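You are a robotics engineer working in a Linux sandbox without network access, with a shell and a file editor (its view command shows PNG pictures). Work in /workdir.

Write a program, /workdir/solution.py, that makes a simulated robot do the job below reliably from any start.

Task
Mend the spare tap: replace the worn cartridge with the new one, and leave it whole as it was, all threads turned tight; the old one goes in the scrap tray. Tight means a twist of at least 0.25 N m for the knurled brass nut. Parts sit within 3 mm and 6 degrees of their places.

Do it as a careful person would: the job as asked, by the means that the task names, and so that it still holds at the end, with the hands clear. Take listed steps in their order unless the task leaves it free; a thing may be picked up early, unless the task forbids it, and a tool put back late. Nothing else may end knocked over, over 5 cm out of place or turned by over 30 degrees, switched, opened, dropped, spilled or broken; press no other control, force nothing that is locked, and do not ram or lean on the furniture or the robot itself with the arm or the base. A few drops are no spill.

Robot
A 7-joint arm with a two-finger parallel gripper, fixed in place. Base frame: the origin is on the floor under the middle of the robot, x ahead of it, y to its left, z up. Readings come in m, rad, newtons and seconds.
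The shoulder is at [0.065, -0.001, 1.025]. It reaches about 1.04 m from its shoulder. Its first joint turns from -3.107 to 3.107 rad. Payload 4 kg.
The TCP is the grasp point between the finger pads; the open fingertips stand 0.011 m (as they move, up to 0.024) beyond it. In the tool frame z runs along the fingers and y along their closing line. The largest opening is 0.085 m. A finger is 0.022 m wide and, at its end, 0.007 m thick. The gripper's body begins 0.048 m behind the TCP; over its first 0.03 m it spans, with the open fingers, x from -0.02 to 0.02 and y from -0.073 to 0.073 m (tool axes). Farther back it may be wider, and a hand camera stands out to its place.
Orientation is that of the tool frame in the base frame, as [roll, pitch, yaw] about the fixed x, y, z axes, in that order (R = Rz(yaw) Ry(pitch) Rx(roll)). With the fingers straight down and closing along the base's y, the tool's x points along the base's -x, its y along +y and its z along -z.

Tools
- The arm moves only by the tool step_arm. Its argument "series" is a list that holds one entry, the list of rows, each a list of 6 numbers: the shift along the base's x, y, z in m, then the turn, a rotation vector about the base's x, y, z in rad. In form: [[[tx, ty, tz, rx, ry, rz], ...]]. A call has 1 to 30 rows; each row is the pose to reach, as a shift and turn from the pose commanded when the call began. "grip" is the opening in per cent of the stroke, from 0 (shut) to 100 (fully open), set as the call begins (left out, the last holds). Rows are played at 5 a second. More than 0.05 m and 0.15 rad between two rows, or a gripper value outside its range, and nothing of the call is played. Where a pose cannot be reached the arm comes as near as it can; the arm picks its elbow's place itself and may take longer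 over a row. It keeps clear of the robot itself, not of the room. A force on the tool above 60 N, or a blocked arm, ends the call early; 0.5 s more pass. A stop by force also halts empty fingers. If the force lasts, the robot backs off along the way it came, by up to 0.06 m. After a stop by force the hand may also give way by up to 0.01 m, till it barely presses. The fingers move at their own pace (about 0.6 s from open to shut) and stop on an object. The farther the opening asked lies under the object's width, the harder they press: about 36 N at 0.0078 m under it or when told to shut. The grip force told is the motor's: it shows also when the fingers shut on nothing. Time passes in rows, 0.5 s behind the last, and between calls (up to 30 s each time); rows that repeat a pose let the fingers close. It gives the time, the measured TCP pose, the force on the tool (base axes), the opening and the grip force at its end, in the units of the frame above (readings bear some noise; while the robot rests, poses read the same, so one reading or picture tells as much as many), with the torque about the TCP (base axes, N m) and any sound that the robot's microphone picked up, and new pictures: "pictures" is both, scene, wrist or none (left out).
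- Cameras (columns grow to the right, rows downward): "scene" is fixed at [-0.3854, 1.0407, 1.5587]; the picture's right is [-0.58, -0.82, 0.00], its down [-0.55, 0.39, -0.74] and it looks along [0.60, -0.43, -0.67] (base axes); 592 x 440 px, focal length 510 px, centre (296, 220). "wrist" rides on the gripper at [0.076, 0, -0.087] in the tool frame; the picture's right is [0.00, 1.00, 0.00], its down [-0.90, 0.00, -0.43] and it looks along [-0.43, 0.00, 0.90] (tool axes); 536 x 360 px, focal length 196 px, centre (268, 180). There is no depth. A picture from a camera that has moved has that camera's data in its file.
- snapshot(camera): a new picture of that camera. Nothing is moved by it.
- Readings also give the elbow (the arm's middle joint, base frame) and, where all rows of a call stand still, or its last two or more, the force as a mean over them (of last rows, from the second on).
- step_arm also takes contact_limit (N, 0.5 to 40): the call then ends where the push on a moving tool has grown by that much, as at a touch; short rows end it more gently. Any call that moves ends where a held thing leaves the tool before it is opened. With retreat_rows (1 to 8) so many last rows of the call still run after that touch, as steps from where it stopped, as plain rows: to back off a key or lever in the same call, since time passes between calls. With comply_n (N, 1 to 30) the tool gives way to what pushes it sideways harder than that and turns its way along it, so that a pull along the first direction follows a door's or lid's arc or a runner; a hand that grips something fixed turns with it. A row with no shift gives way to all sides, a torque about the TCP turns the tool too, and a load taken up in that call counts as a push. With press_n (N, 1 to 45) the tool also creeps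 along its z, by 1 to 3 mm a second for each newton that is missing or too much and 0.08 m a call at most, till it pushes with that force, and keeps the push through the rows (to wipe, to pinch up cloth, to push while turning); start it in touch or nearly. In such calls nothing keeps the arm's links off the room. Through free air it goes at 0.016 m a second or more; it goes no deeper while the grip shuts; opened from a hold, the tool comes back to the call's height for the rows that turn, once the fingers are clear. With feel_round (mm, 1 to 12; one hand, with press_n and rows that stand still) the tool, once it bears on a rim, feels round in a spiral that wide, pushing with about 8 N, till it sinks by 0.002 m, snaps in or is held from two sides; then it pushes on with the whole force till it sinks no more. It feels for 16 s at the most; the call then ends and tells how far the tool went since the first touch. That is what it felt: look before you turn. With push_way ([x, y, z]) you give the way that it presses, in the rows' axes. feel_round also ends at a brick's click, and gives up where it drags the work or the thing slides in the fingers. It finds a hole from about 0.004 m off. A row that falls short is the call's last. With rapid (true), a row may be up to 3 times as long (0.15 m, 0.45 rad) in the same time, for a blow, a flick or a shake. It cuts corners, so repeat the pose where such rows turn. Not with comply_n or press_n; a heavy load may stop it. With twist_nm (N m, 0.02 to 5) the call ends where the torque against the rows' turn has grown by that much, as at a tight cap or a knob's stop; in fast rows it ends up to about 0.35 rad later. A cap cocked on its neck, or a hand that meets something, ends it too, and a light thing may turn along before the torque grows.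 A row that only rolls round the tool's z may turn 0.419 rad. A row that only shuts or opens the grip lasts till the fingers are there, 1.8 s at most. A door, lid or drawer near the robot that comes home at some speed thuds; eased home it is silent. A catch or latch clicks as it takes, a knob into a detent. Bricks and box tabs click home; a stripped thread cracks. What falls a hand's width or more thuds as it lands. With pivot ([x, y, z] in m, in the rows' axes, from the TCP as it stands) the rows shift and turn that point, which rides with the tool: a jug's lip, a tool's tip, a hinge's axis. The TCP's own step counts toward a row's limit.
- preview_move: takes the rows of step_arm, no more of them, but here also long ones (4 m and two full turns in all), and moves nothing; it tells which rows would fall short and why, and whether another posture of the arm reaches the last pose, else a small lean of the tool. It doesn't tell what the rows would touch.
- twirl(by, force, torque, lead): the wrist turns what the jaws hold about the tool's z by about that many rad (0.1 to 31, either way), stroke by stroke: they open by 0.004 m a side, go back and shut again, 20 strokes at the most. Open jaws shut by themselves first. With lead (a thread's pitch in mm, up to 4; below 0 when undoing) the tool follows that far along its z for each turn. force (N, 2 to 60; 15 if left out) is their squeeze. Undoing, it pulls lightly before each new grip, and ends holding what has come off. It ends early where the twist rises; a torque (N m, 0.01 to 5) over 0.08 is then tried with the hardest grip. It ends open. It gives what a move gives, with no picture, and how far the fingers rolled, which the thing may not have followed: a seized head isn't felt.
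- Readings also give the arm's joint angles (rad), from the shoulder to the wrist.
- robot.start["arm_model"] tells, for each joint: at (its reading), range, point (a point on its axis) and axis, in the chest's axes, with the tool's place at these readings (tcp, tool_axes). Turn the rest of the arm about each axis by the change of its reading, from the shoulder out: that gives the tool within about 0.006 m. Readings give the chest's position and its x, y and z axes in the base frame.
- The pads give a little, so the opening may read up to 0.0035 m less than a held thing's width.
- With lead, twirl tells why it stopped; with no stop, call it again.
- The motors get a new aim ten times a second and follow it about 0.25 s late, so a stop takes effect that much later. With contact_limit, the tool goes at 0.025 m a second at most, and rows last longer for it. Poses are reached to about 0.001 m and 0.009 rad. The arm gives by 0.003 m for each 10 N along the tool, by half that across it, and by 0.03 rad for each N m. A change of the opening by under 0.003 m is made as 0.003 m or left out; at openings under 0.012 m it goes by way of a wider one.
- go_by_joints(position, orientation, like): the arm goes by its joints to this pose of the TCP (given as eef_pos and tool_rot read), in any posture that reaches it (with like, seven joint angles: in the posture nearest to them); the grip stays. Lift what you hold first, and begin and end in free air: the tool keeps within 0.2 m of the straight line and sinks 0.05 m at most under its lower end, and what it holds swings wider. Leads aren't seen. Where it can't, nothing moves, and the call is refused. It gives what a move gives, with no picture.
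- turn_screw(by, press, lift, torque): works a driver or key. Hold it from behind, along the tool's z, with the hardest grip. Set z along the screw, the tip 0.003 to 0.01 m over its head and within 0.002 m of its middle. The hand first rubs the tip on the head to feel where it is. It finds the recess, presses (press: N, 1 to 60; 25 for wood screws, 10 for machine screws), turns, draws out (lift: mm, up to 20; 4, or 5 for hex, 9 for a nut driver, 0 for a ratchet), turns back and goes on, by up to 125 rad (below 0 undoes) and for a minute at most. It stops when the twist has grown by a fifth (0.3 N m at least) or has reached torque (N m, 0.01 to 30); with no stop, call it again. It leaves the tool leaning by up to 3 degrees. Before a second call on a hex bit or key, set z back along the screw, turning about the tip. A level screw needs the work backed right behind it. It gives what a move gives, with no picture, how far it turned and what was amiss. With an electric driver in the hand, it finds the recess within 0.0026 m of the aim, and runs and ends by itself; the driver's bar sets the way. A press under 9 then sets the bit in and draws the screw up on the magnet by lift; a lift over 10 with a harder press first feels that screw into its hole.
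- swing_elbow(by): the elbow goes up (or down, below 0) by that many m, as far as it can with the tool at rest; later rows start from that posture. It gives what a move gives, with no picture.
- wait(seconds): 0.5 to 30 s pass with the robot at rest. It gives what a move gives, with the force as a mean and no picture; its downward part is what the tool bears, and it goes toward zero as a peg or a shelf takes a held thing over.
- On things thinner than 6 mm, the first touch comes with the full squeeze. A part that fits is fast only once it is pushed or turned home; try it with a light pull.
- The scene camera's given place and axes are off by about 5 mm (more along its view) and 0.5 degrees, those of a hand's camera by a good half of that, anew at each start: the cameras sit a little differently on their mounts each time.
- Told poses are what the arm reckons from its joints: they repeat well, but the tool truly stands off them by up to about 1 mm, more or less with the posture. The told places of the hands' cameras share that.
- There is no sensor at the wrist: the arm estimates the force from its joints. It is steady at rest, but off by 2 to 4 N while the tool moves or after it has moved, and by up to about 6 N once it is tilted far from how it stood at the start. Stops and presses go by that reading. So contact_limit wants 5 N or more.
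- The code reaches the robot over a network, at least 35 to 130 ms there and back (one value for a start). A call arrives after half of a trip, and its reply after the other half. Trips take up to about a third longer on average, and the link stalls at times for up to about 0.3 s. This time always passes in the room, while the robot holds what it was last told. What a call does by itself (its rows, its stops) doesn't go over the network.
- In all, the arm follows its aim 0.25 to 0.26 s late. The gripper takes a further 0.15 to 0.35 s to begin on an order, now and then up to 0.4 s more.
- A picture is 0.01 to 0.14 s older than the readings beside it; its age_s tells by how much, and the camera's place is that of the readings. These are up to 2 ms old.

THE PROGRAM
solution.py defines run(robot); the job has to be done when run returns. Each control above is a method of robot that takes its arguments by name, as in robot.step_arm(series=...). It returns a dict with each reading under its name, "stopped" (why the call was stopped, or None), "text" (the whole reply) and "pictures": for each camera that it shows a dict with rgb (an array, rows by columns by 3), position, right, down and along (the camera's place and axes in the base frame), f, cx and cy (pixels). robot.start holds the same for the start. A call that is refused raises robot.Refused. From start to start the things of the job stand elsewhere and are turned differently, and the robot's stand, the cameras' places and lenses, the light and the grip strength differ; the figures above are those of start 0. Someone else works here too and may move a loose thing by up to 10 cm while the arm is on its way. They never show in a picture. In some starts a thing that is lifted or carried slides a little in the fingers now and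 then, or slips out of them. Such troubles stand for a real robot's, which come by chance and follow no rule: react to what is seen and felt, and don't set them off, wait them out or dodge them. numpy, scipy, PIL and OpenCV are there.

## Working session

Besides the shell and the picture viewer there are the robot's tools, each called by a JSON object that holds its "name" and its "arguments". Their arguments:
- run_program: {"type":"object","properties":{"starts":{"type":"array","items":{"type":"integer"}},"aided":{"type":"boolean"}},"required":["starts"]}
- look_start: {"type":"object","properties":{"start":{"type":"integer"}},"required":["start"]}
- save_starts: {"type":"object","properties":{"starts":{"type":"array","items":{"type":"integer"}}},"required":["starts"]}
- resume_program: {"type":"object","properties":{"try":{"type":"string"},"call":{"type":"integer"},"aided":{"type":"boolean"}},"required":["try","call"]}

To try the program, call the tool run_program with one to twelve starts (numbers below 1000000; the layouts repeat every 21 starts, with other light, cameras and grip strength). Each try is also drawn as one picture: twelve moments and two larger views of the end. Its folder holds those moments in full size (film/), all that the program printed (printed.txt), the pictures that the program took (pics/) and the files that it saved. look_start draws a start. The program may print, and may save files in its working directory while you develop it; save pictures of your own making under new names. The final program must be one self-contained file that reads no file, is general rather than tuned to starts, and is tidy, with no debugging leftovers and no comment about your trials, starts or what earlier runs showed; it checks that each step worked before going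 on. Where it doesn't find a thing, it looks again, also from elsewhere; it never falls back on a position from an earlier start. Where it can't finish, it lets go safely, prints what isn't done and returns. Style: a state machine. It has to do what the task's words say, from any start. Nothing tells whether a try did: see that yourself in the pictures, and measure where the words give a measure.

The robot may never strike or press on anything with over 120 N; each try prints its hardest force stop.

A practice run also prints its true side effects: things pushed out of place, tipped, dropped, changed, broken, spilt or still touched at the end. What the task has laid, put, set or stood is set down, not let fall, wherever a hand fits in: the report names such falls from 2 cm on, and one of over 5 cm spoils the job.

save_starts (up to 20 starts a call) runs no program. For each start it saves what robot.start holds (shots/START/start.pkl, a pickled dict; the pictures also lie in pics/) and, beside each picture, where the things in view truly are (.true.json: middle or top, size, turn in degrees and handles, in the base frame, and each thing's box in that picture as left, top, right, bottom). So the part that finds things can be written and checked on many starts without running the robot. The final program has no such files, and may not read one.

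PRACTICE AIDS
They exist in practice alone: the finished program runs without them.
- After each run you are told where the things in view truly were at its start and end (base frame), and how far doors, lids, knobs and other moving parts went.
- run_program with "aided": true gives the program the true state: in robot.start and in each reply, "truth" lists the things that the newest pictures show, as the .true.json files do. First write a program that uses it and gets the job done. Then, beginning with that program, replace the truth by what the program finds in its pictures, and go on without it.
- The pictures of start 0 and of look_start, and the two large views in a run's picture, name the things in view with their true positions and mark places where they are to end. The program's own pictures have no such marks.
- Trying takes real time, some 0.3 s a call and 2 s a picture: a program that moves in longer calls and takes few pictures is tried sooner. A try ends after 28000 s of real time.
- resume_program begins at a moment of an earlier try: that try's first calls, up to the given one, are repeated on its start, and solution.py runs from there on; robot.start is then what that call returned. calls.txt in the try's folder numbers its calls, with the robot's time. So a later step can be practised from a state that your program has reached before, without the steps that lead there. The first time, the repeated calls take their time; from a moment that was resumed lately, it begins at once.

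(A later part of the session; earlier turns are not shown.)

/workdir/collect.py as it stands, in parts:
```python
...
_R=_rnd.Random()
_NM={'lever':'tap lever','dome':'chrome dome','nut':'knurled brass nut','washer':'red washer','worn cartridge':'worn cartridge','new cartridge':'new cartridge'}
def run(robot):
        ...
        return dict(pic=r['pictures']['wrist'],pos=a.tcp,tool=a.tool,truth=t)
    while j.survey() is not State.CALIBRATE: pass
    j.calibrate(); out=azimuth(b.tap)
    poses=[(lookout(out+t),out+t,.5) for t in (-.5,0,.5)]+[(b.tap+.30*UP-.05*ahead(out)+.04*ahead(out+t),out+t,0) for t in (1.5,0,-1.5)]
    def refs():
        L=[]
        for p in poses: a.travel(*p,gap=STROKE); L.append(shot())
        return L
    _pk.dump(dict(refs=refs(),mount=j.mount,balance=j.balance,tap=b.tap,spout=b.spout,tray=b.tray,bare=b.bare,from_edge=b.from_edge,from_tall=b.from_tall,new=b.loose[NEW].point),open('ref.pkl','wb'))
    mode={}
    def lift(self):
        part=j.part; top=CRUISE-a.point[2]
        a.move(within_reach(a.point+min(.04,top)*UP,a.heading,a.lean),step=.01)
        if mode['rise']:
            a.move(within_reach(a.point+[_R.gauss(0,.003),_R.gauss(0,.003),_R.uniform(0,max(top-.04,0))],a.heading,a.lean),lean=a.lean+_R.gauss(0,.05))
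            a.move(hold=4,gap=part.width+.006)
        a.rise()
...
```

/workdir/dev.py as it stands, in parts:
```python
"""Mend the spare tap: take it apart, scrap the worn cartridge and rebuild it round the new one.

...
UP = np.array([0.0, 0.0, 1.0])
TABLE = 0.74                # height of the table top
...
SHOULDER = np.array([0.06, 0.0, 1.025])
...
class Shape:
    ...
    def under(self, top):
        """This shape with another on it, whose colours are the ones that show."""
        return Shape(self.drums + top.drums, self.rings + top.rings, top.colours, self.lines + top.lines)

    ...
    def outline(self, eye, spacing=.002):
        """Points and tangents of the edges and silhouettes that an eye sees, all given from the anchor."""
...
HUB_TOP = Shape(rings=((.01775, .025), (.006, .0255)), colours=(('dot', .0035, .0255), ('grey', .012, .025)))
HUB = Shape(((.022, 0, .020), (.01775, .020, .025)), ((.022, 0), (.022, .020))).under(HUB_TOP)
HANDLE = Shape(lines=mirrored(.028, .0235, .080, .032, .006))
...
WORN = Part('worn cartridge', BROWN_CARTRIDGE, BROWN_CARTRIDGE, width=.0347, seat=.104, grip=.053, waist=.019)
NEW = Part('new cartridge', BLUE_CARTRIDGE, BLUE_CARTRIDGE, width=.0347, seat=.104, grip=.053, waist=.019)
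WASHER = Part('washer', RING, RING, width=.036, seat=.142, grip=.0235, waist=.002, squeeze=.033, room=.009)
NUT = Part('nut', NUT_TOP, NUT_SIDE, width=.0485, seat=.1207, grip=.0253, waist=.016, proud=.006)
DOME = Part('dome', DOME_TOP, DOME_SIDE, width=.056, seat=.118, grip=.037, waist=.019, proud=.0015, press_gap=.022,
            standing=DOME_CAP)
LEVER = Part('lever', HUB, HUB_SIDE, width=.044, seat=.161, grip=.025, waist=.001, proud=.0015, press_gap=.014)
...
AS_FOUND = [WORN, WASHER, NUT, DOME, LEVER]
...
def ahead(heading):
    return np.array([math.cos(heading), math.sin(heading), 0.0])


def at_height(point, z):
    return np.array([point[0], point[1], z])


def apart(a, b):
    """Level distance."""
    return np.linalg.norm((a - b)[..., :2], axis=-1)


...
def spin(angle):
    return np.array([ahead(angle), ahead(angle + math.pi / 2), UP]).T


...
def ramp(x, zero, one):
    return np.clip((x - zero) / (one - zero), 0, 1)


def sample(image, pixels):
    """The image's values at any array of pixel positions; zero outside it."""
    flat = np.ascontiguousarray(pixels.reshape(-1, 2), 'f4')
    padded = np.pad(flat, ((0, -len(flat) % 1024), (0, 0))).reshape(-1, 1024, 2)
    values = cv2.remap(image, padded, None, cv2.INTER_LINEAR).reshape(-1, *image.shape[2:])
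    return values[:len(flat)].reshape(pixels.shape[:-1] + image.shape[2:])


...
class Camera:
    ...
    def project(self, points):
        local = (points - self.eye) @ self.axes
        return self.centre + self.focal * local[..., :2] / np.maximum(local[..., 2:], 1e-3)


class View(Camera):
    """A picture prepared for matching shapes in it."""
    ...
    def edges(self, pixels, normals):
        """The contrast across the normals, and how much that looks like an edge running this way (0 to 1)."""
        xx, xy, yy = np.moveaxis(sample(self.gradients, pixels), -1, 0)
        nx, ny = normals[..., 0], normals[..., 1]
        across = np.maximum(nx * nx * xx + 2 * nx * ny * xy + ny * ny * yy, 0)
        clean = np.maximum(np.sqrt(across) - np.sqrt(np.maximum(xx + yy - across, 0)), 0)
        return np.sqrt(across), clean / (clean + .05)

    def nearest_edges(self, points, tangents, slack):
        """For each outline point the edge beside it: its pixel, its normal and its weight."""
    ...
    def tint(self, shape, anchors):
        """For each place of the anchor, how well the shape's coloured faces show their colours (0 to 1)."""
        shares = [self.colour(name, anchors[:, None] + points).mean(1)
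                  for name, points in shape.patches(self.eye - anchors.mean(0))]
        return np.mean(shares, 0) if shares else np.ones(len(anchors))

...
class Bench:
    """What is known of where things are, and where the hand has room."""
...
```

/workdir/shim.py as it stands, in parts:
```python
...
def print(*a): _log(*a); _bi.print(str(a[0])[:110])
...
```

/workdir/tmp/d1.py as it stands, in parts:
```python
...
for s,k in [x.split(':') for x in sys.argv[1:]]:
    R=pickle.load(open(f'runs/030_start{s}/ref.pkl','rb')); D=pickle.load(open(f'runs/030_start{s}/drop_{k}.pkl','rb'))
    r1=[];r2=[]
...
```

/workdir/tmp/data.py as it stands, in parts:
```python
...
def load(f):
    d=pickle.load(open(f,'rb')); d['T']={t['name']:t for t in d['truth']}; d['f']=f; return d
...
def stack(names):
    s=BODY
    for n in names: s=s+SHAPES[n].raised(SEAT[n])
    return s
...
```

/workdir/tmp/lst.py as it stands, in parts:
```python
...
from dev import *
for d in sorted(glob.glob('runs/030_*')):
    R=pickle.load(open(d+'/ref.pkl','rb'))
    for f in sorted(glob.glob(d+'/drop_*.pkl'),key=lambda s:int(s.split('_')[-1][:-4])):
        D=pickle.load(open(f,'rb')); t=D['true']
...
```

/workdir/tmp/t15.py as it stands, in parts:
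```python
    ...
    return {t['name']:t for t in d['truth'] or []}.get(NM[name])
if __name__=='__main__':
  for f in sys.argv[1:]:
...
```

View /workdir/tmp/o.png

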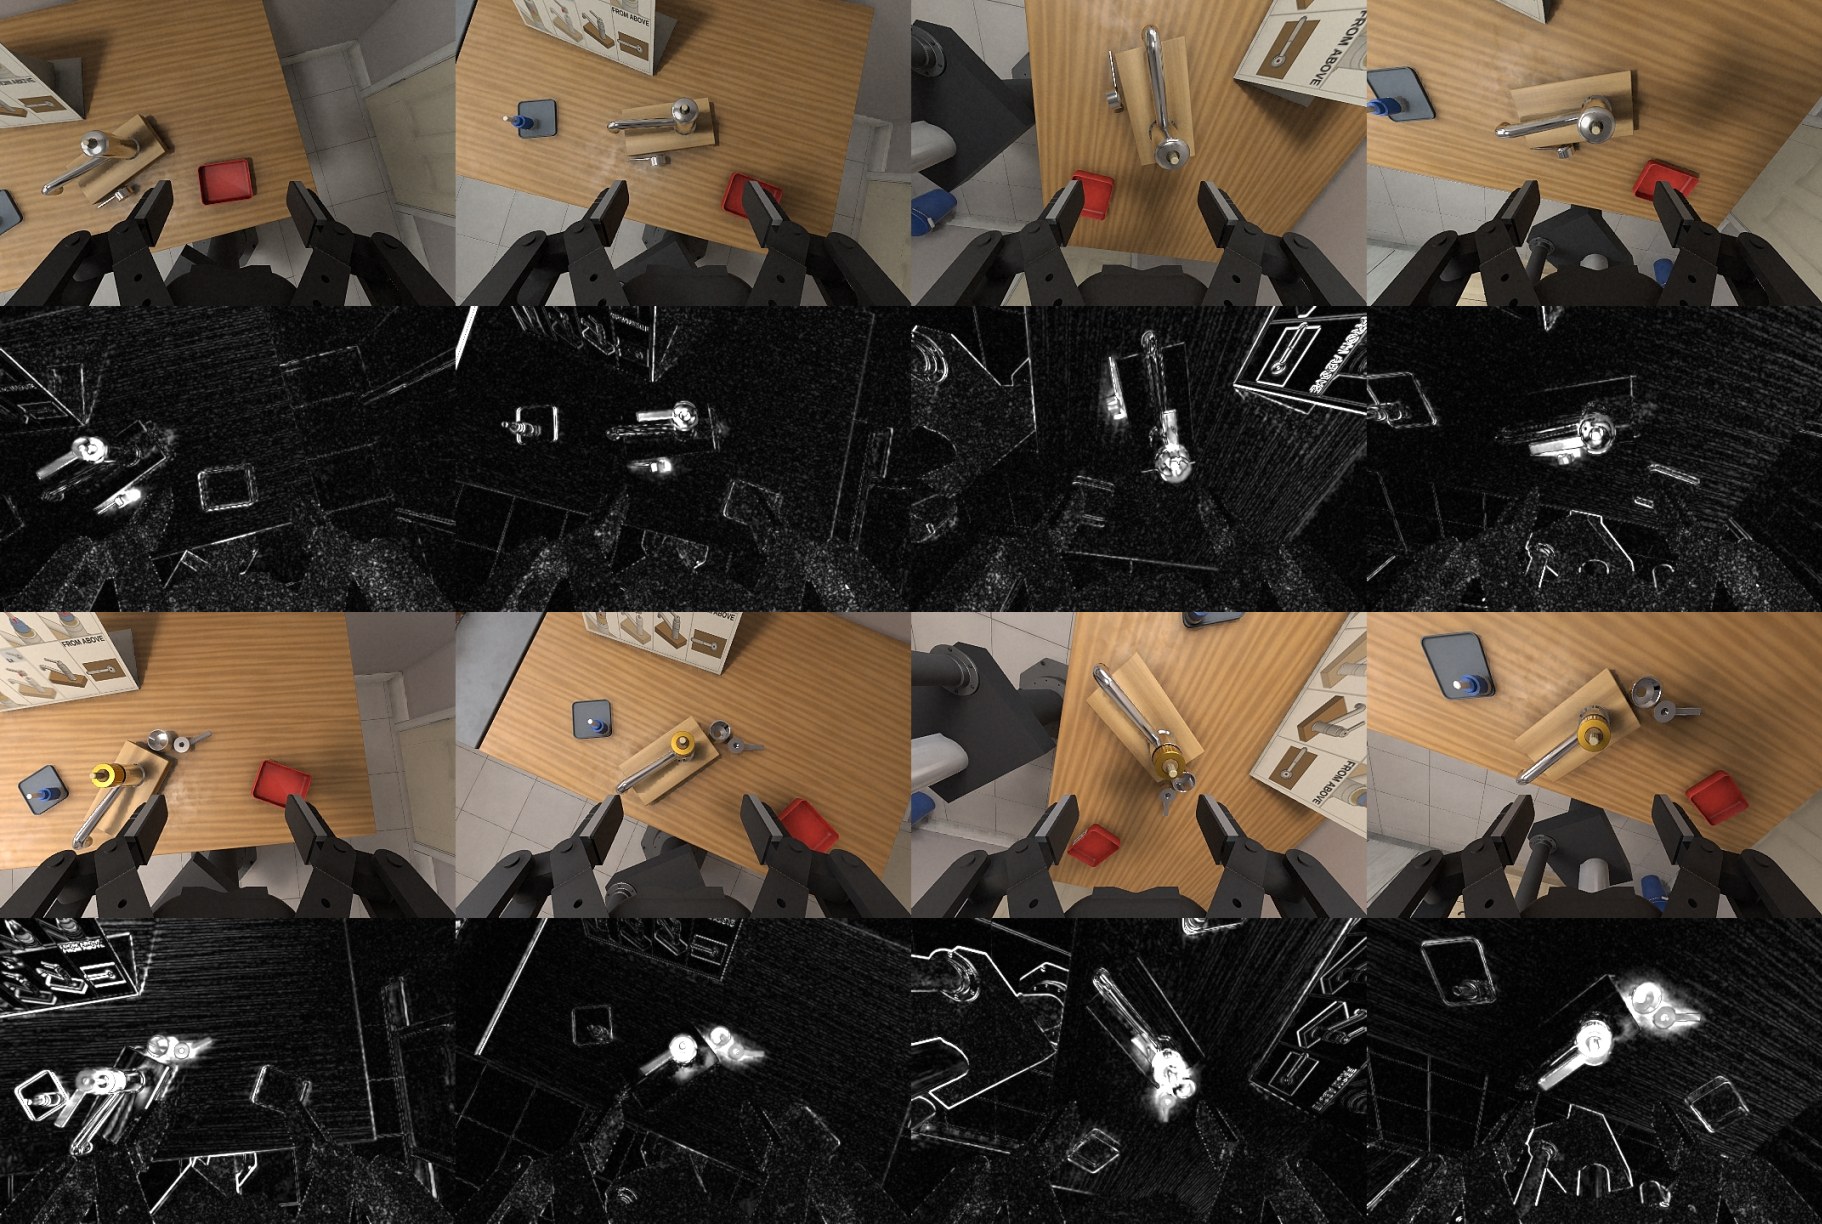

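```bash
cd /workdir
cat > tmp/f6.py <<'E'
import pickle,glob,numpy as np,math,sys,cv2,time
sys.path.insert(0,'/workdir')
from dev import *
from scipy import ndimage
PARTS={p.name:p for p in AS_FOUND+[NEW]}
NM={'lever':'tap lever','dome':'chrome dome','nut':'knurled brass nut','washer':'red washer','worn cartridge':'worn cartridge','new cartridge':'new cartridge'}
def logs(p): return np.log(cv2.GaussianBlur(p['rgb'].astype('f4'),(0,0),.8)+20)
def change(view,before,level):
    c=at_height(view.eye,level)+np.array([[-.1,-.1,0],[.1,-.1,0],[.1,.1,0],[-.1,.1,0]])
    H=cv2.getPerspectiveTransform(before.project(c).astype('f4'),view.project(c).astype('f4'))
    now=logs(view.picture); old=cv2.warpPerspective(logs(before.picture),H,now.shape[1::-1],borderMode=cv2.BORDER_REPLICATE)
    now-=np.median(now-old,(0,1)).astype('f4')
    k=np.ones((3,3))
    out=np.maximum(np.maximum(now-cv2.dilate(old,k),cv2.erode(old,k)-now),0)
    return ramp(np.linalg.norm(out,axis=2),.05,.22).astype('f4')
def cases(sel=None):
    for d in sorted(glob.glob('runs/030_*')):
        R=pickle.load(open(d+'/ref.pkl','rb'))
        for f in sorted(glob.glob(d+'/drop_*.pkl')):
            tag=d[-3:]+':'+f[-5]
            if sel and tag not in sel: continue
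            D=pickle.load(open(f,'rb'))
            if not D['true'] or D['true']['centre'][2]<.7: continue
            yield tag,R,D
if __name__=='__main__':
  rows=[]
  for tag,R,D in cases(sys.argv[1:]):
    r=[]
    for i in range(6):
        a,b=(View(p['pic'],R['mount'],R['balance']) for p in (R['refs'][i],D['wide'][i]))
        r.append((change(b,a,TABLE+.02)*255).astype('u1'))
    rows.append(np.hstack(r))
  cv2.imwrite('tmp/o.png',cv2.resize(np.vstack(rows),None,fx=.6,fy=.6,interpolation=cv2.INTER_AREA))
E
python3 tmp/f6.py 109:1 107:5 100:1 103:5 108:6 111:7
```

```text
(no output)
```

View /workdir/tmp/o.png

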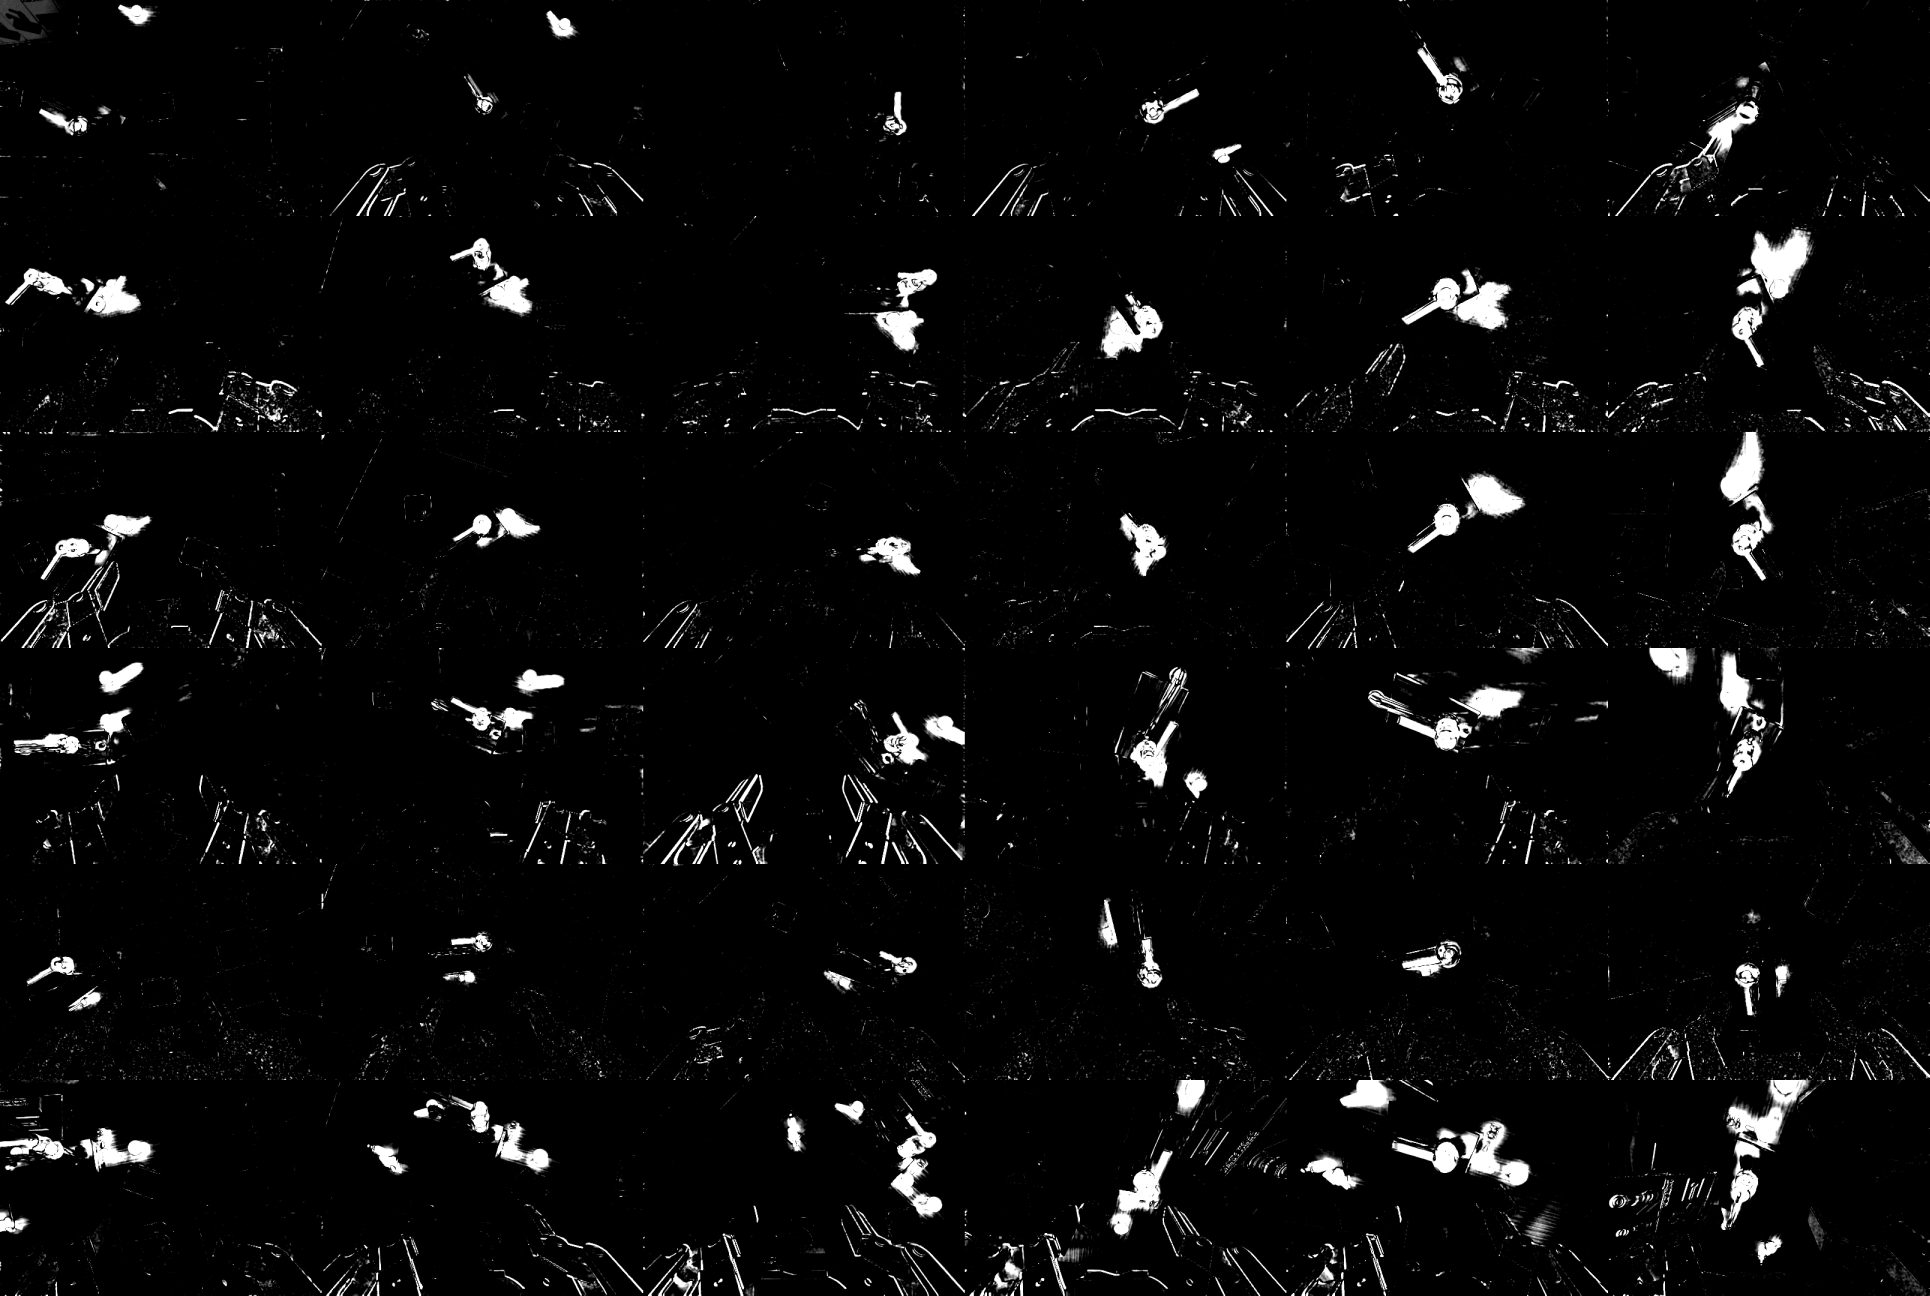

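```bash
cd /workdir; cat > tmp/g6.py <<'E'
from f6 import *
WAIST={LEVER:.012,DOME:.02,NUT:.015,WASHER:.002,WORN:.024,NEW:.024}
def posed(part,axes,shape=None):
    return replace(shape or part.toppled,axes=axes,foot=-WAIST[part]*axes[:,2])
def attitudes(part,step=15):
    out=[]
    for tilt in np.radians(np.arange(0,91 if part is WASHER else 181,step)):
        for h in np.linspace(0,2*math.pi,max(1,round(360/step*math.sin(tilt))),endpoint=False):
            out.append(Rotation.from_euler('ZY',[h,tilt]).as_matrix())
    return out
HUB_ANY=HUB.under(replace(HUB_TOP,rings=((.0065,0),)))
def inside(view,points):
    p=view.project(points); h,w=view.gradients.shape[:2]
    return (p[...,0]>8)&(p[...,0]<w-8)&(p[...,1]>8)&(p[...,1]<h*.6+ (np.abs(p[...,0]-w/2)<50)*h*.2)
def rough(views,shape,anchors):
    c=anchors.mean(0); total=0
    for v in views:
        points,tangents=shape.outline(v.eye-c,.005)
        pixels,normals=v.normals(c+points,tangents)
        shift=(v.project(anchors)-v.project(c))[:,None]
        like=v.edges(pixels+shift,normals)[1].mean(1)
        total=total+like*(.4+.6*v.tint(shape,anchors))
    return total/len(views)
def align(views,part,point,axes,twist=False):
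    shape=posed(part,axes,None if twist or part is not LEVER else HUB_ANY)
    outl=[shape.outline(v.eye-point,.003) for v in views]
    spread=np.array([.005]*3+[.15]*3)
    def pose(q,pt):
        R=Rotation.from_rotvec(q[3:]).as_matrix(); return point+q[:3]+pt[0]@R.T,pt[1]@R.T
    q=np.zeros(6)
    for slack in (2,2,1.5,1.2,1,.8,.7):
        A=np.eye(6); b=q/spread; ws=[]
        for v,o in zip(views,outl):
            P,T=pose(q,o); targets,normals,w=v.nearest_edges(P,T,slack)
            miss=lambda P:((v.project(P)-targets)*normals).sum(1)
            now=miss(P); arm=P-point-q[:3]
            slope=np.stack([miss(P+.01*(s[:3]+np.cross(s[3:],arm)))-now for s in np.diag(spread)],1)/.01
            W=slope.T*w/2; A+=W@slope; b=b+W@now; ws.append(w.mean())
        q=q-spread*np.linalg.solve(A,b)
    point,axes=point+q[:3],Rotation.from_rotvec(q[3:]).as_matrix()@axes
    shape=replace(shape,axes=axes,foot=-WAIST[part]*axes[:,2])
    return np.mean([w*(.4+.6*v.tint(shape,point[None])[0]) for v,w in zip(views,ws)]),point,axes
def soft(v,s=1.0):
    v=copy(v); v.gradients=cv2.GaussianBlur(v.gradients,(0,0),s); return v
def fit_any(views,part,centre,reach=.018,step=.004,top=10):
    n=int(reach/step); g=centre+step*np.mgrid[-n:n+1,-n:n+1,-n:n+1].reshape(3,-1).T
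    g=g[g[:,2]>TABLE+(0 if part is WASHER else .008)]
    sv=[soft(v) for v in views]; cand=[]
    for axes in attitudes(part):
        s=rough(sv,posed(part,axes,HUB_ANY if part is LEVER else None),g); i=s.argmax(); cand.append((s[i],g[i],axes))
    cand.sort(key=lambda x:-x[0]); fits=[]
    for s,p,axes in cand[:top*(2 if part is LEVER else 1)]:
        f=align(views,part,p,axes); f=align(views,part,*f[1:])
        if part is LEVER:
            _,p,axes=f
            tw=[axes@spin(a) for a in np.arange(0,2*math.pi,.06)]
            axes=max(tw,key=lambda ax:rough(sv,posed(part,ax,HANDLE),p[None])[0])
            f=align(views,part,p,axes,True); f=align(views,part,*f[1:],True)
        fits.append(f)
    return sorted(fits,key=lambda f:-f[0])
def centre_of(part,p,axes):
    if part is LEVER: return p+axes@[.032,0,.0165-WAIST[part]]
    return p+(part.height/2-WAIST[part])*axes[:,2]
if __name__=='__main__':
    rng=np.random.default_rng(0)
    for tag,R,D in cases([a for a in sys.argv[2:]]):
        part=PARTS[D['part']]; t=D['true']; c=np.array(t['centre'])
        if part is LEVER: c=c+.032*ahead(math.radians(t['yaw']))*(1 if t['tilt']<150 else 1)
        views=[View(p['pic'],R['mount'],R['balance']) for p in D['near']+(D['wide'] if sys.argv[1]=='all' else [])]
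        views=[v for v in views if inside(v,c)]
        t0=time.time(); fits=fit_any(views,part,c+rng.uniform(-.008,.008,3)); s,p,axes=fits[0]
        tilt=math.degrees(math.acos(axes[2,2])); e=(centre_of(part,p,axes)-t['centre'])*1000
        other=[f[0] for f in fits if f[2][:,2]@axes[:,2]<.9 or np.linalg.norm(f[1]-p)>.006]
        bad=np.linalg.norm(e)>4 or abs((tilt if part is not WASHER else min(tilt,180-tilt))-(t['tilt'] if part is not WASHER else min(t['tilt'],180-t['tilt'])))>10
        print(tag,part.name[:5],len(views),'s %.2f/%.2f'%(s,max(other or [0])),np.round(e).astype(int),'tilt %d/%d'%(tilt,t['tilt']),'z',round((t['centre'][2]-TABLE)*1000),'%.0fs'%(time.time()-t0),'BAD' if bad else '',flush=True)
E
export OMP_NUM_THREADS=1; (python3 tmp/g6.py near > tmp/a.txt &  python3 tmp/g6.py all > tmp/b.txt; wait); paste tmp/a.txt <(cut -d' ' -f3- tmp/b.txt) | cut -c1-150
```

```text
100:1 lever 2 s 0.58/0.36 [1 1 0] tilt 172/176 z 12 11s 	4 s 0.52/0.39 [0 1 2] tilt 172/176 z 12 20s 
100:2 dome 3 s 0.46/0.43 [-1 -1 -3] tilt 1/0 z 21 6s 	9 s 0.45/0.41 [ 0 -1 -2] tilt 2/0 z 21 18s 
100:3 nut 3 s 0.46/0.32 [-1  0 -2] tilt 1/0 z 15 6s 	7 s 0.44/0.34 [-1  0 -1] tilt 1/0 z 15 15s 
100:4 washe 3 s 0.38/0.29 [-1 -1 -1] tilt 13/0 z 2 2s BAD	9 s 0.30/0.26 [-1 -1 -2] tilt 14/0 z 2 7s BAD
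100:5 worn  3 s 0.39/0.19 [-1  0  0] tilt 38/38 z 155 7s 	 8 s 0.39/0.22 [-1  0  0] tilt 38/38 z 155 19s 
100:6 worn  3 s 0.46/0.31 [-1 -1 -2] tilt 90/90 z 18 6s 	 8 s 0.42/0.26 [ 0 -1 -1] tilt 87/90 z 18 18s 
100:7 new c 3 s 0.47/0.29 [-1  0 -1] tilt 90/90 z 18 7s 	c 7 s 0.40/0.28 [-1  0 -1] tilt 89/90 z 18 16s 
101:1 lever 3 s 0.55/0.35 [-1  0  1] tilt 173/176 z 12 16s 	9 s 0.49/0.31 [-1  0  1] tilt 174/176 z 12 46s 
101:2 dome 3 s 0.50/0.40 [0 1 0] tilt 35/35 z 161 5s 	9 s 0.48/0.39 [0 1 0] tilt 35/35 z 161 19s 
101:3 dome 3 s 0.41/0.39 [-1  0 -2] tilt 1/0 z 21 5s 	8 s 0.45/0.39 [-1  0 -1] tilt 0/0 z 21 16s 
101:4 nut 3 s 0.37/0.29 [ 1  1 -5] tilt 175/180 z 15 5s BAD	8 s 0.35/0.24 [ 0  1 -2] tilt 177/180 z 15 13s 
101:5 washe 3 s 0.47/0.00 [0 0 0] tilt 9/180 z 2 3s 	9 s 0.33/0.00 [ 0  0 -1] tilt 7/180 z 2 8s 
101:6 worn  3 s 0.32/0.29 [-1  0 -1] tilt 93/90 z 18 6s 	 9 s 0.31/0.24 [-1  0 -1] tilt 88/90 z 18 22s 
101:7 new c 3 s 0.38/0.25 [-1  1 -1] tilt 88/90 z 58 7s 	c 9 s 0.36/0.25 [-1  1 -1] tilt 88/90 z 58 22s 
102:1 lever 3 s 0.52/0.32 [0 1 3] tilt 170/176 z 12 15s 	9 s 0.54/0.00 [1 1 3] tilt 171/176 z 12 44s 
102:2 dome 3 s 0.51/0.40 [0 0 0] tilt 22/22 z 163 6s 	9 s 0.48/0.39 [0 0 0] tilt 21/22 z 163 17s 
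103:1 lever 3 s 0.52/0.32 [-1  0 -1] tilt 176/176 z 12 16s 	9 s 0.46/0.30 [-1 -1  1] tilt 173/176 z 12 43s 
103:2 dome 3 s 0.45/0.38 [-1 -1 -3] tilt 3/0 z 21 5s 	9 s 0.45/0.41 [-1 -2 -2] tilt 1/0 z 21 14s 
103:3 nut 3 s 0.44/0.29 [ 0 -1 -2] tilt 1/0 z 15 6s 	9 s 0.40/0.32 [ 0 -1 -2] tilt 2/0 z 15 16s 
103:4 washe 3 s 0.44/0.00 [ 0 -1 -1] tilt 25/26 z 151 4s 	9 s 0.39/0.21 [ 0 -1 -1] tilt 26/26 z 151 10s 
103:5 washe 3 s 0.52/0.00 [-1 -2 -1] tilt 22/17 z 7 3s 	9 s 0.36/0.00 [ 0 -2 -1] tilt 22/17 z 7 8s 
103:6 worn  3 s 0.40/0.21 [ 0  0 -1] tilt 61/61 z 151 6s 	 9 s 0.35/0.20 [ 0  0 -1] tilt 60/61 z 151 21s 
104:1 lever 3 s 0.56/0.39 [-1 -1  2] tilt 170/176 z 12 15s 	7 s 0.51/0.36 [-1  0  2] tilt 171/176 z 12 34s 
104:2 dome 3 s 0.47/0.38 [ 0  0 -1] tilt 34/34 z 161 6s 	9 s 0.45/0.37 [ 0  0 -1] tilt 33/34 z 161 16s 
105:1 lever 2 s 0.55/0.36 [0 2 1] tilt 174/176 z 12 10s 	7 s 0.52/0.31 [0 2 1] tilt 174/176 z 12 32s Traceback (most recent call last):
  File "/workdir/tmp/g6.py", line 71, in <module>
    t0=time.time(); fits=fit_any(views,part,c+rng.uniform(-.008,.008,3)); s,p,axes=fits[0]
                         ~~~~~~~^^^^^^^^^^^^^^^^^^^^^^^^^^^^^^^^^^^^^^^^
  File "/workdir/tmp/g6.py", line 50, in fit_any
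    s=rough(sv,posed(part,axes,HUB_ANY if part is LEVER else None),g); i=s.argmax(); cand.append((s[i],g[i],axes))
  File "/workdir/tmp/g6.py", line 23, in rough
    return total/len(views)
           ~~~~~^~~~~~~~~~~
ZeroDivisionError: division by zero
Traceback (most recent call last):
  File "/workdir/tmp/g6.py", line 71, in <module>
    t0=time.time(); fits=fit_any(views,part,c+rng.uniform(-.008,.008,3)); s,p,axes=fits[0]
                         ~~~~~~~^^^^^^^^^^^^^^^^^^^^^^^^^^^^^^^^^^^^^^^^
  File "/workdir/tmp/g6.py", line 50, in fit_any
    s=rough(sv,posed(part,axes,HUB_ANY if part is LEVER else None),g); i=s.argmax(); cand.append((s[i],g[i],axes))
  File "/workdir/tmp/g6.py", line 23, in rough
    return total/len(views)
           ~~~~~^~~~~~~~~~~
ZeroDivisionError: division by zero
```

```bash
cd /workdir; sed -i 's/        views=\[v for v in views if inside(v,c)\]/&\n        if not views or tag<os.environ.get("FROM",""): continue/; s/^from f6 import \*/from f6 import *\nimport os/' tmp/g6.py
cat > tmp/h6.py <<'E'
from g6 import *
def novelty(view,before):
    ch=change(view,before,TABLE+.02)
    g=view.gradients; e=np.sqrt(g[...,0]+g[...,2])
    return (cv2.dilate(ch,np.ones((3,3)))*e/(e+.06)).astype('f4'),ch
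def candidates(views,befores,part,cells,known,n=6,mode=0):
    zs=[.002,.012,.042] if part is WASHER else [.012,.022,.034,.046,.058]
    vox=np.stack([cells+z*UP for z in zs]); votes=[];seen=[]
    for v,b in zip(views,befores):
        nov,ch=novelty(v,b)
        s=.012*v.focal/(v.eye[2]-TABLE)
        m=cv2.GaussianBlur(nov,(0,0),s)
        votes.append(sample(m,v.project(vox))); seen.append(inside(v,vox))
    votes,seen=np.array(votes),np.array(seen)
    vote=np.exp((np.log(votes+.03)*seen).sum(0)/np.maximum(seen.sum(0),1))*(seen.sum(0)>1)
    for p in known: vote=vote*(1-.7*(apart(vox,p)<.03))
    out=[]
    for _ in range(n):
        i=np.unravel_index(vote.argmax(),vote.shape); out.append((vote[i],vox[i])); vote=vote*(apart(vox,vox[i])>.03)
    return out
if __name__=='__main__':
    b=Bench()
    for tag,R,D in cases(sys.argv[1:]):
        part=PARTS[D['part']]; t=D['true']; c=np.array(t['centre'])
        if c[2]>TABLE+.1: continue
        if part is LEVER: c=c+.032*ahead(math.radians(t['yaw']))
        mk=lambda L:[View(p['pic'],R['mount'],R['balance']) for p in L]
        cells=b.cells[(R['from_edge']>0)&(apart(b.cells,SHOULDER)<1.1)]
        t0=time.time()
        C=candidates(mk(D['wide']),mk(R['refs']),part,cells,[p for k,p in D['loose'].items() if k!=part.name])
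        d=[np.abs(p-c).max() for _,p in C]; k=int(np.argmin(d))
        print(tag,part.name[:5],'rank',k,np.round((C[k][1]-c)*1000).astype(int),' '.join('%.2f'%s for s,_ in C),'%.1fs'%(time.time()-t0),'BAD' if d[k]>.018 else '',flush=True)
E
export OMP_NUM_THREADS=1; (FROM=105:2 python3 tmp/g6.py near > tmp/a.txt &  python3 tmp/h6.py > tmp/b.txt; wait); cat tmp/a.txt | cut -c1-70 | paste - - ; cat tmp/b.txt | cut -c1-80 | paste - -
```

```text
105:3 nut 3 s 0.37/0.00 [ 0  1 -2] tilt 177/180 z 15 5s 	105:4 washe 3 s 0.54/0.00 [ 0  0 -3] tilt 3/180 z 2 3s 
105:5 worn  3 s 0.44/0.40 [  0   1 -34] tilt 179/0 z 36 8s BAD	106:1 lever 3 s 0.56/0.31 [-2  0  3] tilt 171/176 z 12 14s 
106:2 dome 3 s 0.41/0.38 [ 0  0 -4] tilt 7/0 z 21 5s 	106:3 nut 3 s 0.33/0.22 [-1  0  0] tilt 2/0 z 55 6s 
106:4 washe 3 s 0.49/0.00 [ 0 -1 -3] tilt 6/180 z 2 2s 	106:5 worn  3 s 0.47/0.43 [  0   0 -34] tilt 179/0 z 36 7s BAD
106:6 new c 3 s 0.34/0.32 [ 0  0 -1] tilt 0/0 z 41 7s 	107:1 lever 3 s 0.43/0.35 [-1  0  0] tilt 0/0 z 179 15s 
107:2 lever 3 s 0.61/0.37 [0 0 0] tilt 173/176 z 12 12s 	107:3 dome 3 s 0.52/0.43 [ 0 -1  0] tilt 15/16 z 162 5s 
107:4 dome 3 s 0.41/0.34 [0 0 0] tilt 0/0 z 141 5s 	107:5 dome 3 s 0.56/0.00 [-1  0 -2] tilt 179/180 z 21 5s 
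107:6 nut 3 s 0.39/0.36 [-1  0 -1] tilt 1/0 z 142 7s 	107:7 nut 3 s 0.42/0.31 [ 0  0 -2] tilt 178/180 z 15 6s 
107:8 washe 3 s 0.51/0.44 [ 1 -1 -4] tilt 9/0 z 2 3s 	107:9 worn  3 s 0.45/0.27 [-1  0 -1] tilt 59/60 z 151 7s 
108:2 dome 3 s 0.54/0.43 [0 0 0] tilt 17/18 z 162 5s 	108:3 dome 3 s 0.44/0.39 [ 0 -3 -3] tilt 6/0 z 21 5s 
108:4 nut 3 s 0.37/0.30 [-1 -1  0] tilt 5/5 z 143 6s 	108:5 nut 3 s 0.44/0.30 [ 0 -1 -2] tilt 1/0 z 15 6s 
108:6 washe 3 s 0.41/0.00 [ 0 -1 -1] tilt 5/0 z 42 3s 	108:7 worn  3 s 0.44/0.27 [ 0 -1  0] tilt 62/62 z 150 6s 
109:1 lever 3 s 0.32/0.30 [ 52 -32 -12] tilt 89/90 z 17 14s BAD	109:2 dome 3 s 0.57/0.47 [-1 -1  0] tilt 35/34 z 161 6s 
110:1 lever 3 s 0.47/0.40 [ 1 -1  1] tilt 6/0 z 16 15s 	110:2 dome 3 s 0.50/0.00 [ 0 -1 -4] tilt 179/180 z 21 6s 
110:3 nut 3 s 0.42/0.32 [ 1 -1 -3] tilt 1/0 z 15 6s 	110:4 washe 3 s 0.45/0.23 [ 0 -1 -2] tilt 18/26 z 151 3s 
110:5 washe 3 s 0.52/0.00 [ 0  0 -4] tilt 8/180 z 2 2s BAD	110:6 worn  3 s 0.37/0.32 [ 0  0 -1] tilt 87/90 z 17 7s 
110:7 new c 3 s 0.50/0.30 [ 0 -1 -2] tilt 88/90 z 18 8s 	111:1 lever 3 s 0.57/0.23 [0 0 2] tilt 172/176 z 12 14s 
111:2 dome 3 s 0.43/0.35 [ 0  0 -3] tilt 177/180 z 21 5s 	111:3 nut 3 s 0.44/0.33 [0 0 0] tilt 0/0 z 15 6s 
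111:4 washe 3 s 0.36/0.00 [-1  0 -1] tilt 1/0 z 144 3s 	111:5 washe 3 s 0.45/0.42 [ 0  1 -3] tilt 7/0 z 2 2s 
111:6 worn  3 s 0.34/0.27 [0 0 1] tilt 89/90 z 18 6s 	111:7 new c 3 s 0.43/0.28 [0 0 1] tilt 89/90 z 22 6s 
100:1 lever rank 2 [  0 -11  10] 0.61 0.60 0.59 0.56 0.55 0.53 1.6s 	100:2 dome rank 0 [-8  0  1] 0.73 0.69 0.60 0.60 0.59 0.59 1.8s 
100:3 nut rank 0 [ 0  3 -3] 0.69 0.65 0.65 0.62 0.60 0.59 1.3s 	100:4 washe rank 0 [ 8 15 10] 0.69 0.65 0.63 0.62 0.62 0.61 1.2s 
100:6 worn  rank 0 [-12 -17   4] 0.69 0.67 0.66 0.66 0.63 0.62 1.7s 	100:7 new c rank 0 [20  0 16] 0.68 0.68 0.67 0.66 0.63 0.62 2.5s BAD
101:1 lever rank 1 [0 0 0] 0.63 0.59 0.54 0.54 0.50 0.41 1.3s 	101:3 dome rank 0 [-10  11  13] 0.71 0.71 0.59 0.59 0.58 0.55 1.5s 
101:4 nut rank 0 [12 -4 -3] 0.69 0.69 0.65 0.65 0.59 0.59 1.6s 	101:5 washe rank 5 [-15  -4   0] 0.70 0.66 0.65 0.63 0.61 0.60 1.8s 
101:6 worn  rank 0 [ 0  6 -6] 0.69 0.69 0.65 0.63 0.63 0.61 1.6s 	101:7 new c rank 3 [-3 10  0] 0.69 0.69 0.66 0.64 0.63 0.63 1.7s 
102:1 lever rank 2 [-1  8  0] 0.60 0.56 0.54 0.45 0.44 0.40 1.7s 	103:1 lever rank 0 [-8 10  0] 0.60 0.58 0.50 0.46 0.39 0.34 1.2s 
103:2 dome rank 0 [-4  6  1] 0.76 0.72 0.65 0.61 0.61 0.58 1.3s 	103:3 nut rank 1 [-5  5 -3] 0.70 0.68 0.66 0.62 0.59 0.59 1.3s 
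103:5 washe rank 2 [-34  -9   5] 0.71 0.66 0.62 0.60 0.60 0.59 1.3s BAD	104:1 lever rank 0 [ 28 -15   0] 0.68 0.65 0.57 0.57 0.57 0.53 1.4s BAD
105:1 lever rank 4 [ 5 12  0] 0.66 0.64 0.60 0.56 0.56 0.49 1.2s 	105:2 dome rank 3 [-101 -228  -16] 0.63 0.61 0.58 0.57 0.49 0.46 1.3s BAD
105:3 nut rank 0 [19  2 -3] 0.69 0.67 0.64 0.62 0.59 0.58 1.5s BAD	105:4 washe rank 1 [128 173  40] 0.65 0.64 0.63 0.63 0.56 0.56 1.5s BAD
105:5 worn  rank 0 [  4  -5 -14] 0.68 0.64 0.64 0.62 0.62 0.58 1.3s 	106:1 lever rank 1 [-13  -2   0] 0.62 0.57 0.54 0.50 0.48 0.45 1.2s 
106:2 dome rank 0 [-6  2 13] 0.72 0.64 0.62 0.56 0.56 0.54 1.5s 	106:3 nut rank 0 [-7  5  3] 0.71 0.70 0.62 0.61 0.61 0.61 1.2s 
106:4 washe rank 5 [-54  40   0] 0.66 0.65 0.63 0.63 0.61 0.57 1.1s BAD	106:5 worn  rank 3 [  7  -9 -24] 0.66 0.66 0.65 0.65 0.62 0.62 1.4s BAD
106:6 new c rank 3 [215 -47 -29] 0.66 0.66 0.65 0.62 0.61 0.55 1.5s BAD	107:2 lever rank 1 [-8  1  0] 0.56 0.55 0.55 0.51 0.41 0.38 1.4s 
107:5 dome rank 3 [-13  14   1] 0.71 0.68 0.67 0.62 0.60 0.58 1.6s 	107:7 nut rank 4 [-9 11 -3] 0.71 0.71 0.69 0.65 0.65 0.62 1.4s 
107:8 washe rank 1 [14 59 40] 0.71 0.70 0.66 0.63 0.61 0.61 1.4s BAD	108:3 dome rank 4 [-6 14  1] 0.73 0.69 0.67 0.63 0.60 0.59 1.3s 
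108:5 nut rank 0 [-9  2 -3] 0.70 0.69 0.69 0.64 0.63 0.60 1.5s 	108:6 washe rank 3 [ 67  31 -30] 0.69 0.68 0.67 0.64 0.60 0.60 1.2s BAD
109:1 lever rank 0 [-2 -4 -5] 0.68 0.55 0.51 0.43 0.33 0.33 1.2s 	110:1 lever rank 0 [  6 -14  -4] 0.61 0.59 0.48 0.46 0.42 0.38 1.2s 
110:2 dome rank 2 [-3 11 13] 0.70 0.68 0.67 0.66 0.61 0.56 1.2s 	110:3 nut rank 1 [ 0  4 -3] 0.69 0.67 0.65 0.65 0.62 0.59 1.4s 
110:5 washe rank 2 [103 -27   0] 0.69 0.66 0.62 0.62 0.59 0.59 1.1s BAD	110:6 worn  rank 1 [-12  -8   5] 0.68 0.66 0.65 0.65 0.65 0.62 1.2s 
110:7 new c rank 0 [  9 -11   4] 0.72 0.71 0.69 0.66 0.66 0.64 1.3s 	111:1 lever rank 1 [ 3 10  0] 0.52 0.50 0.49 0.45 0.43 0.43 1.3s 
111:2 dome rank 1 [-11  -7  13] 0.70 0.68 0.61 0.55 0.53 0.52 1.4s 	111:3 nut rank 0 [-7  9 -3] 0.69 0.68 0.62 0.61 0.60 0.58 1.6s 
111:5 washe rank 1 [-6 15  0] 0.69 0.65 0.61 0.61 0.60 0.57 1.2s 	111:6 worn  rank 0 [ 2  1 -6] 0.70 0.67 0.66 0.64 0.61 0.61 1.6s 
111:7 new c rank 0 [  2  -1 -10] 0.75 0.68 0.67 0.67 0.64 0.63 1.9s 	
```

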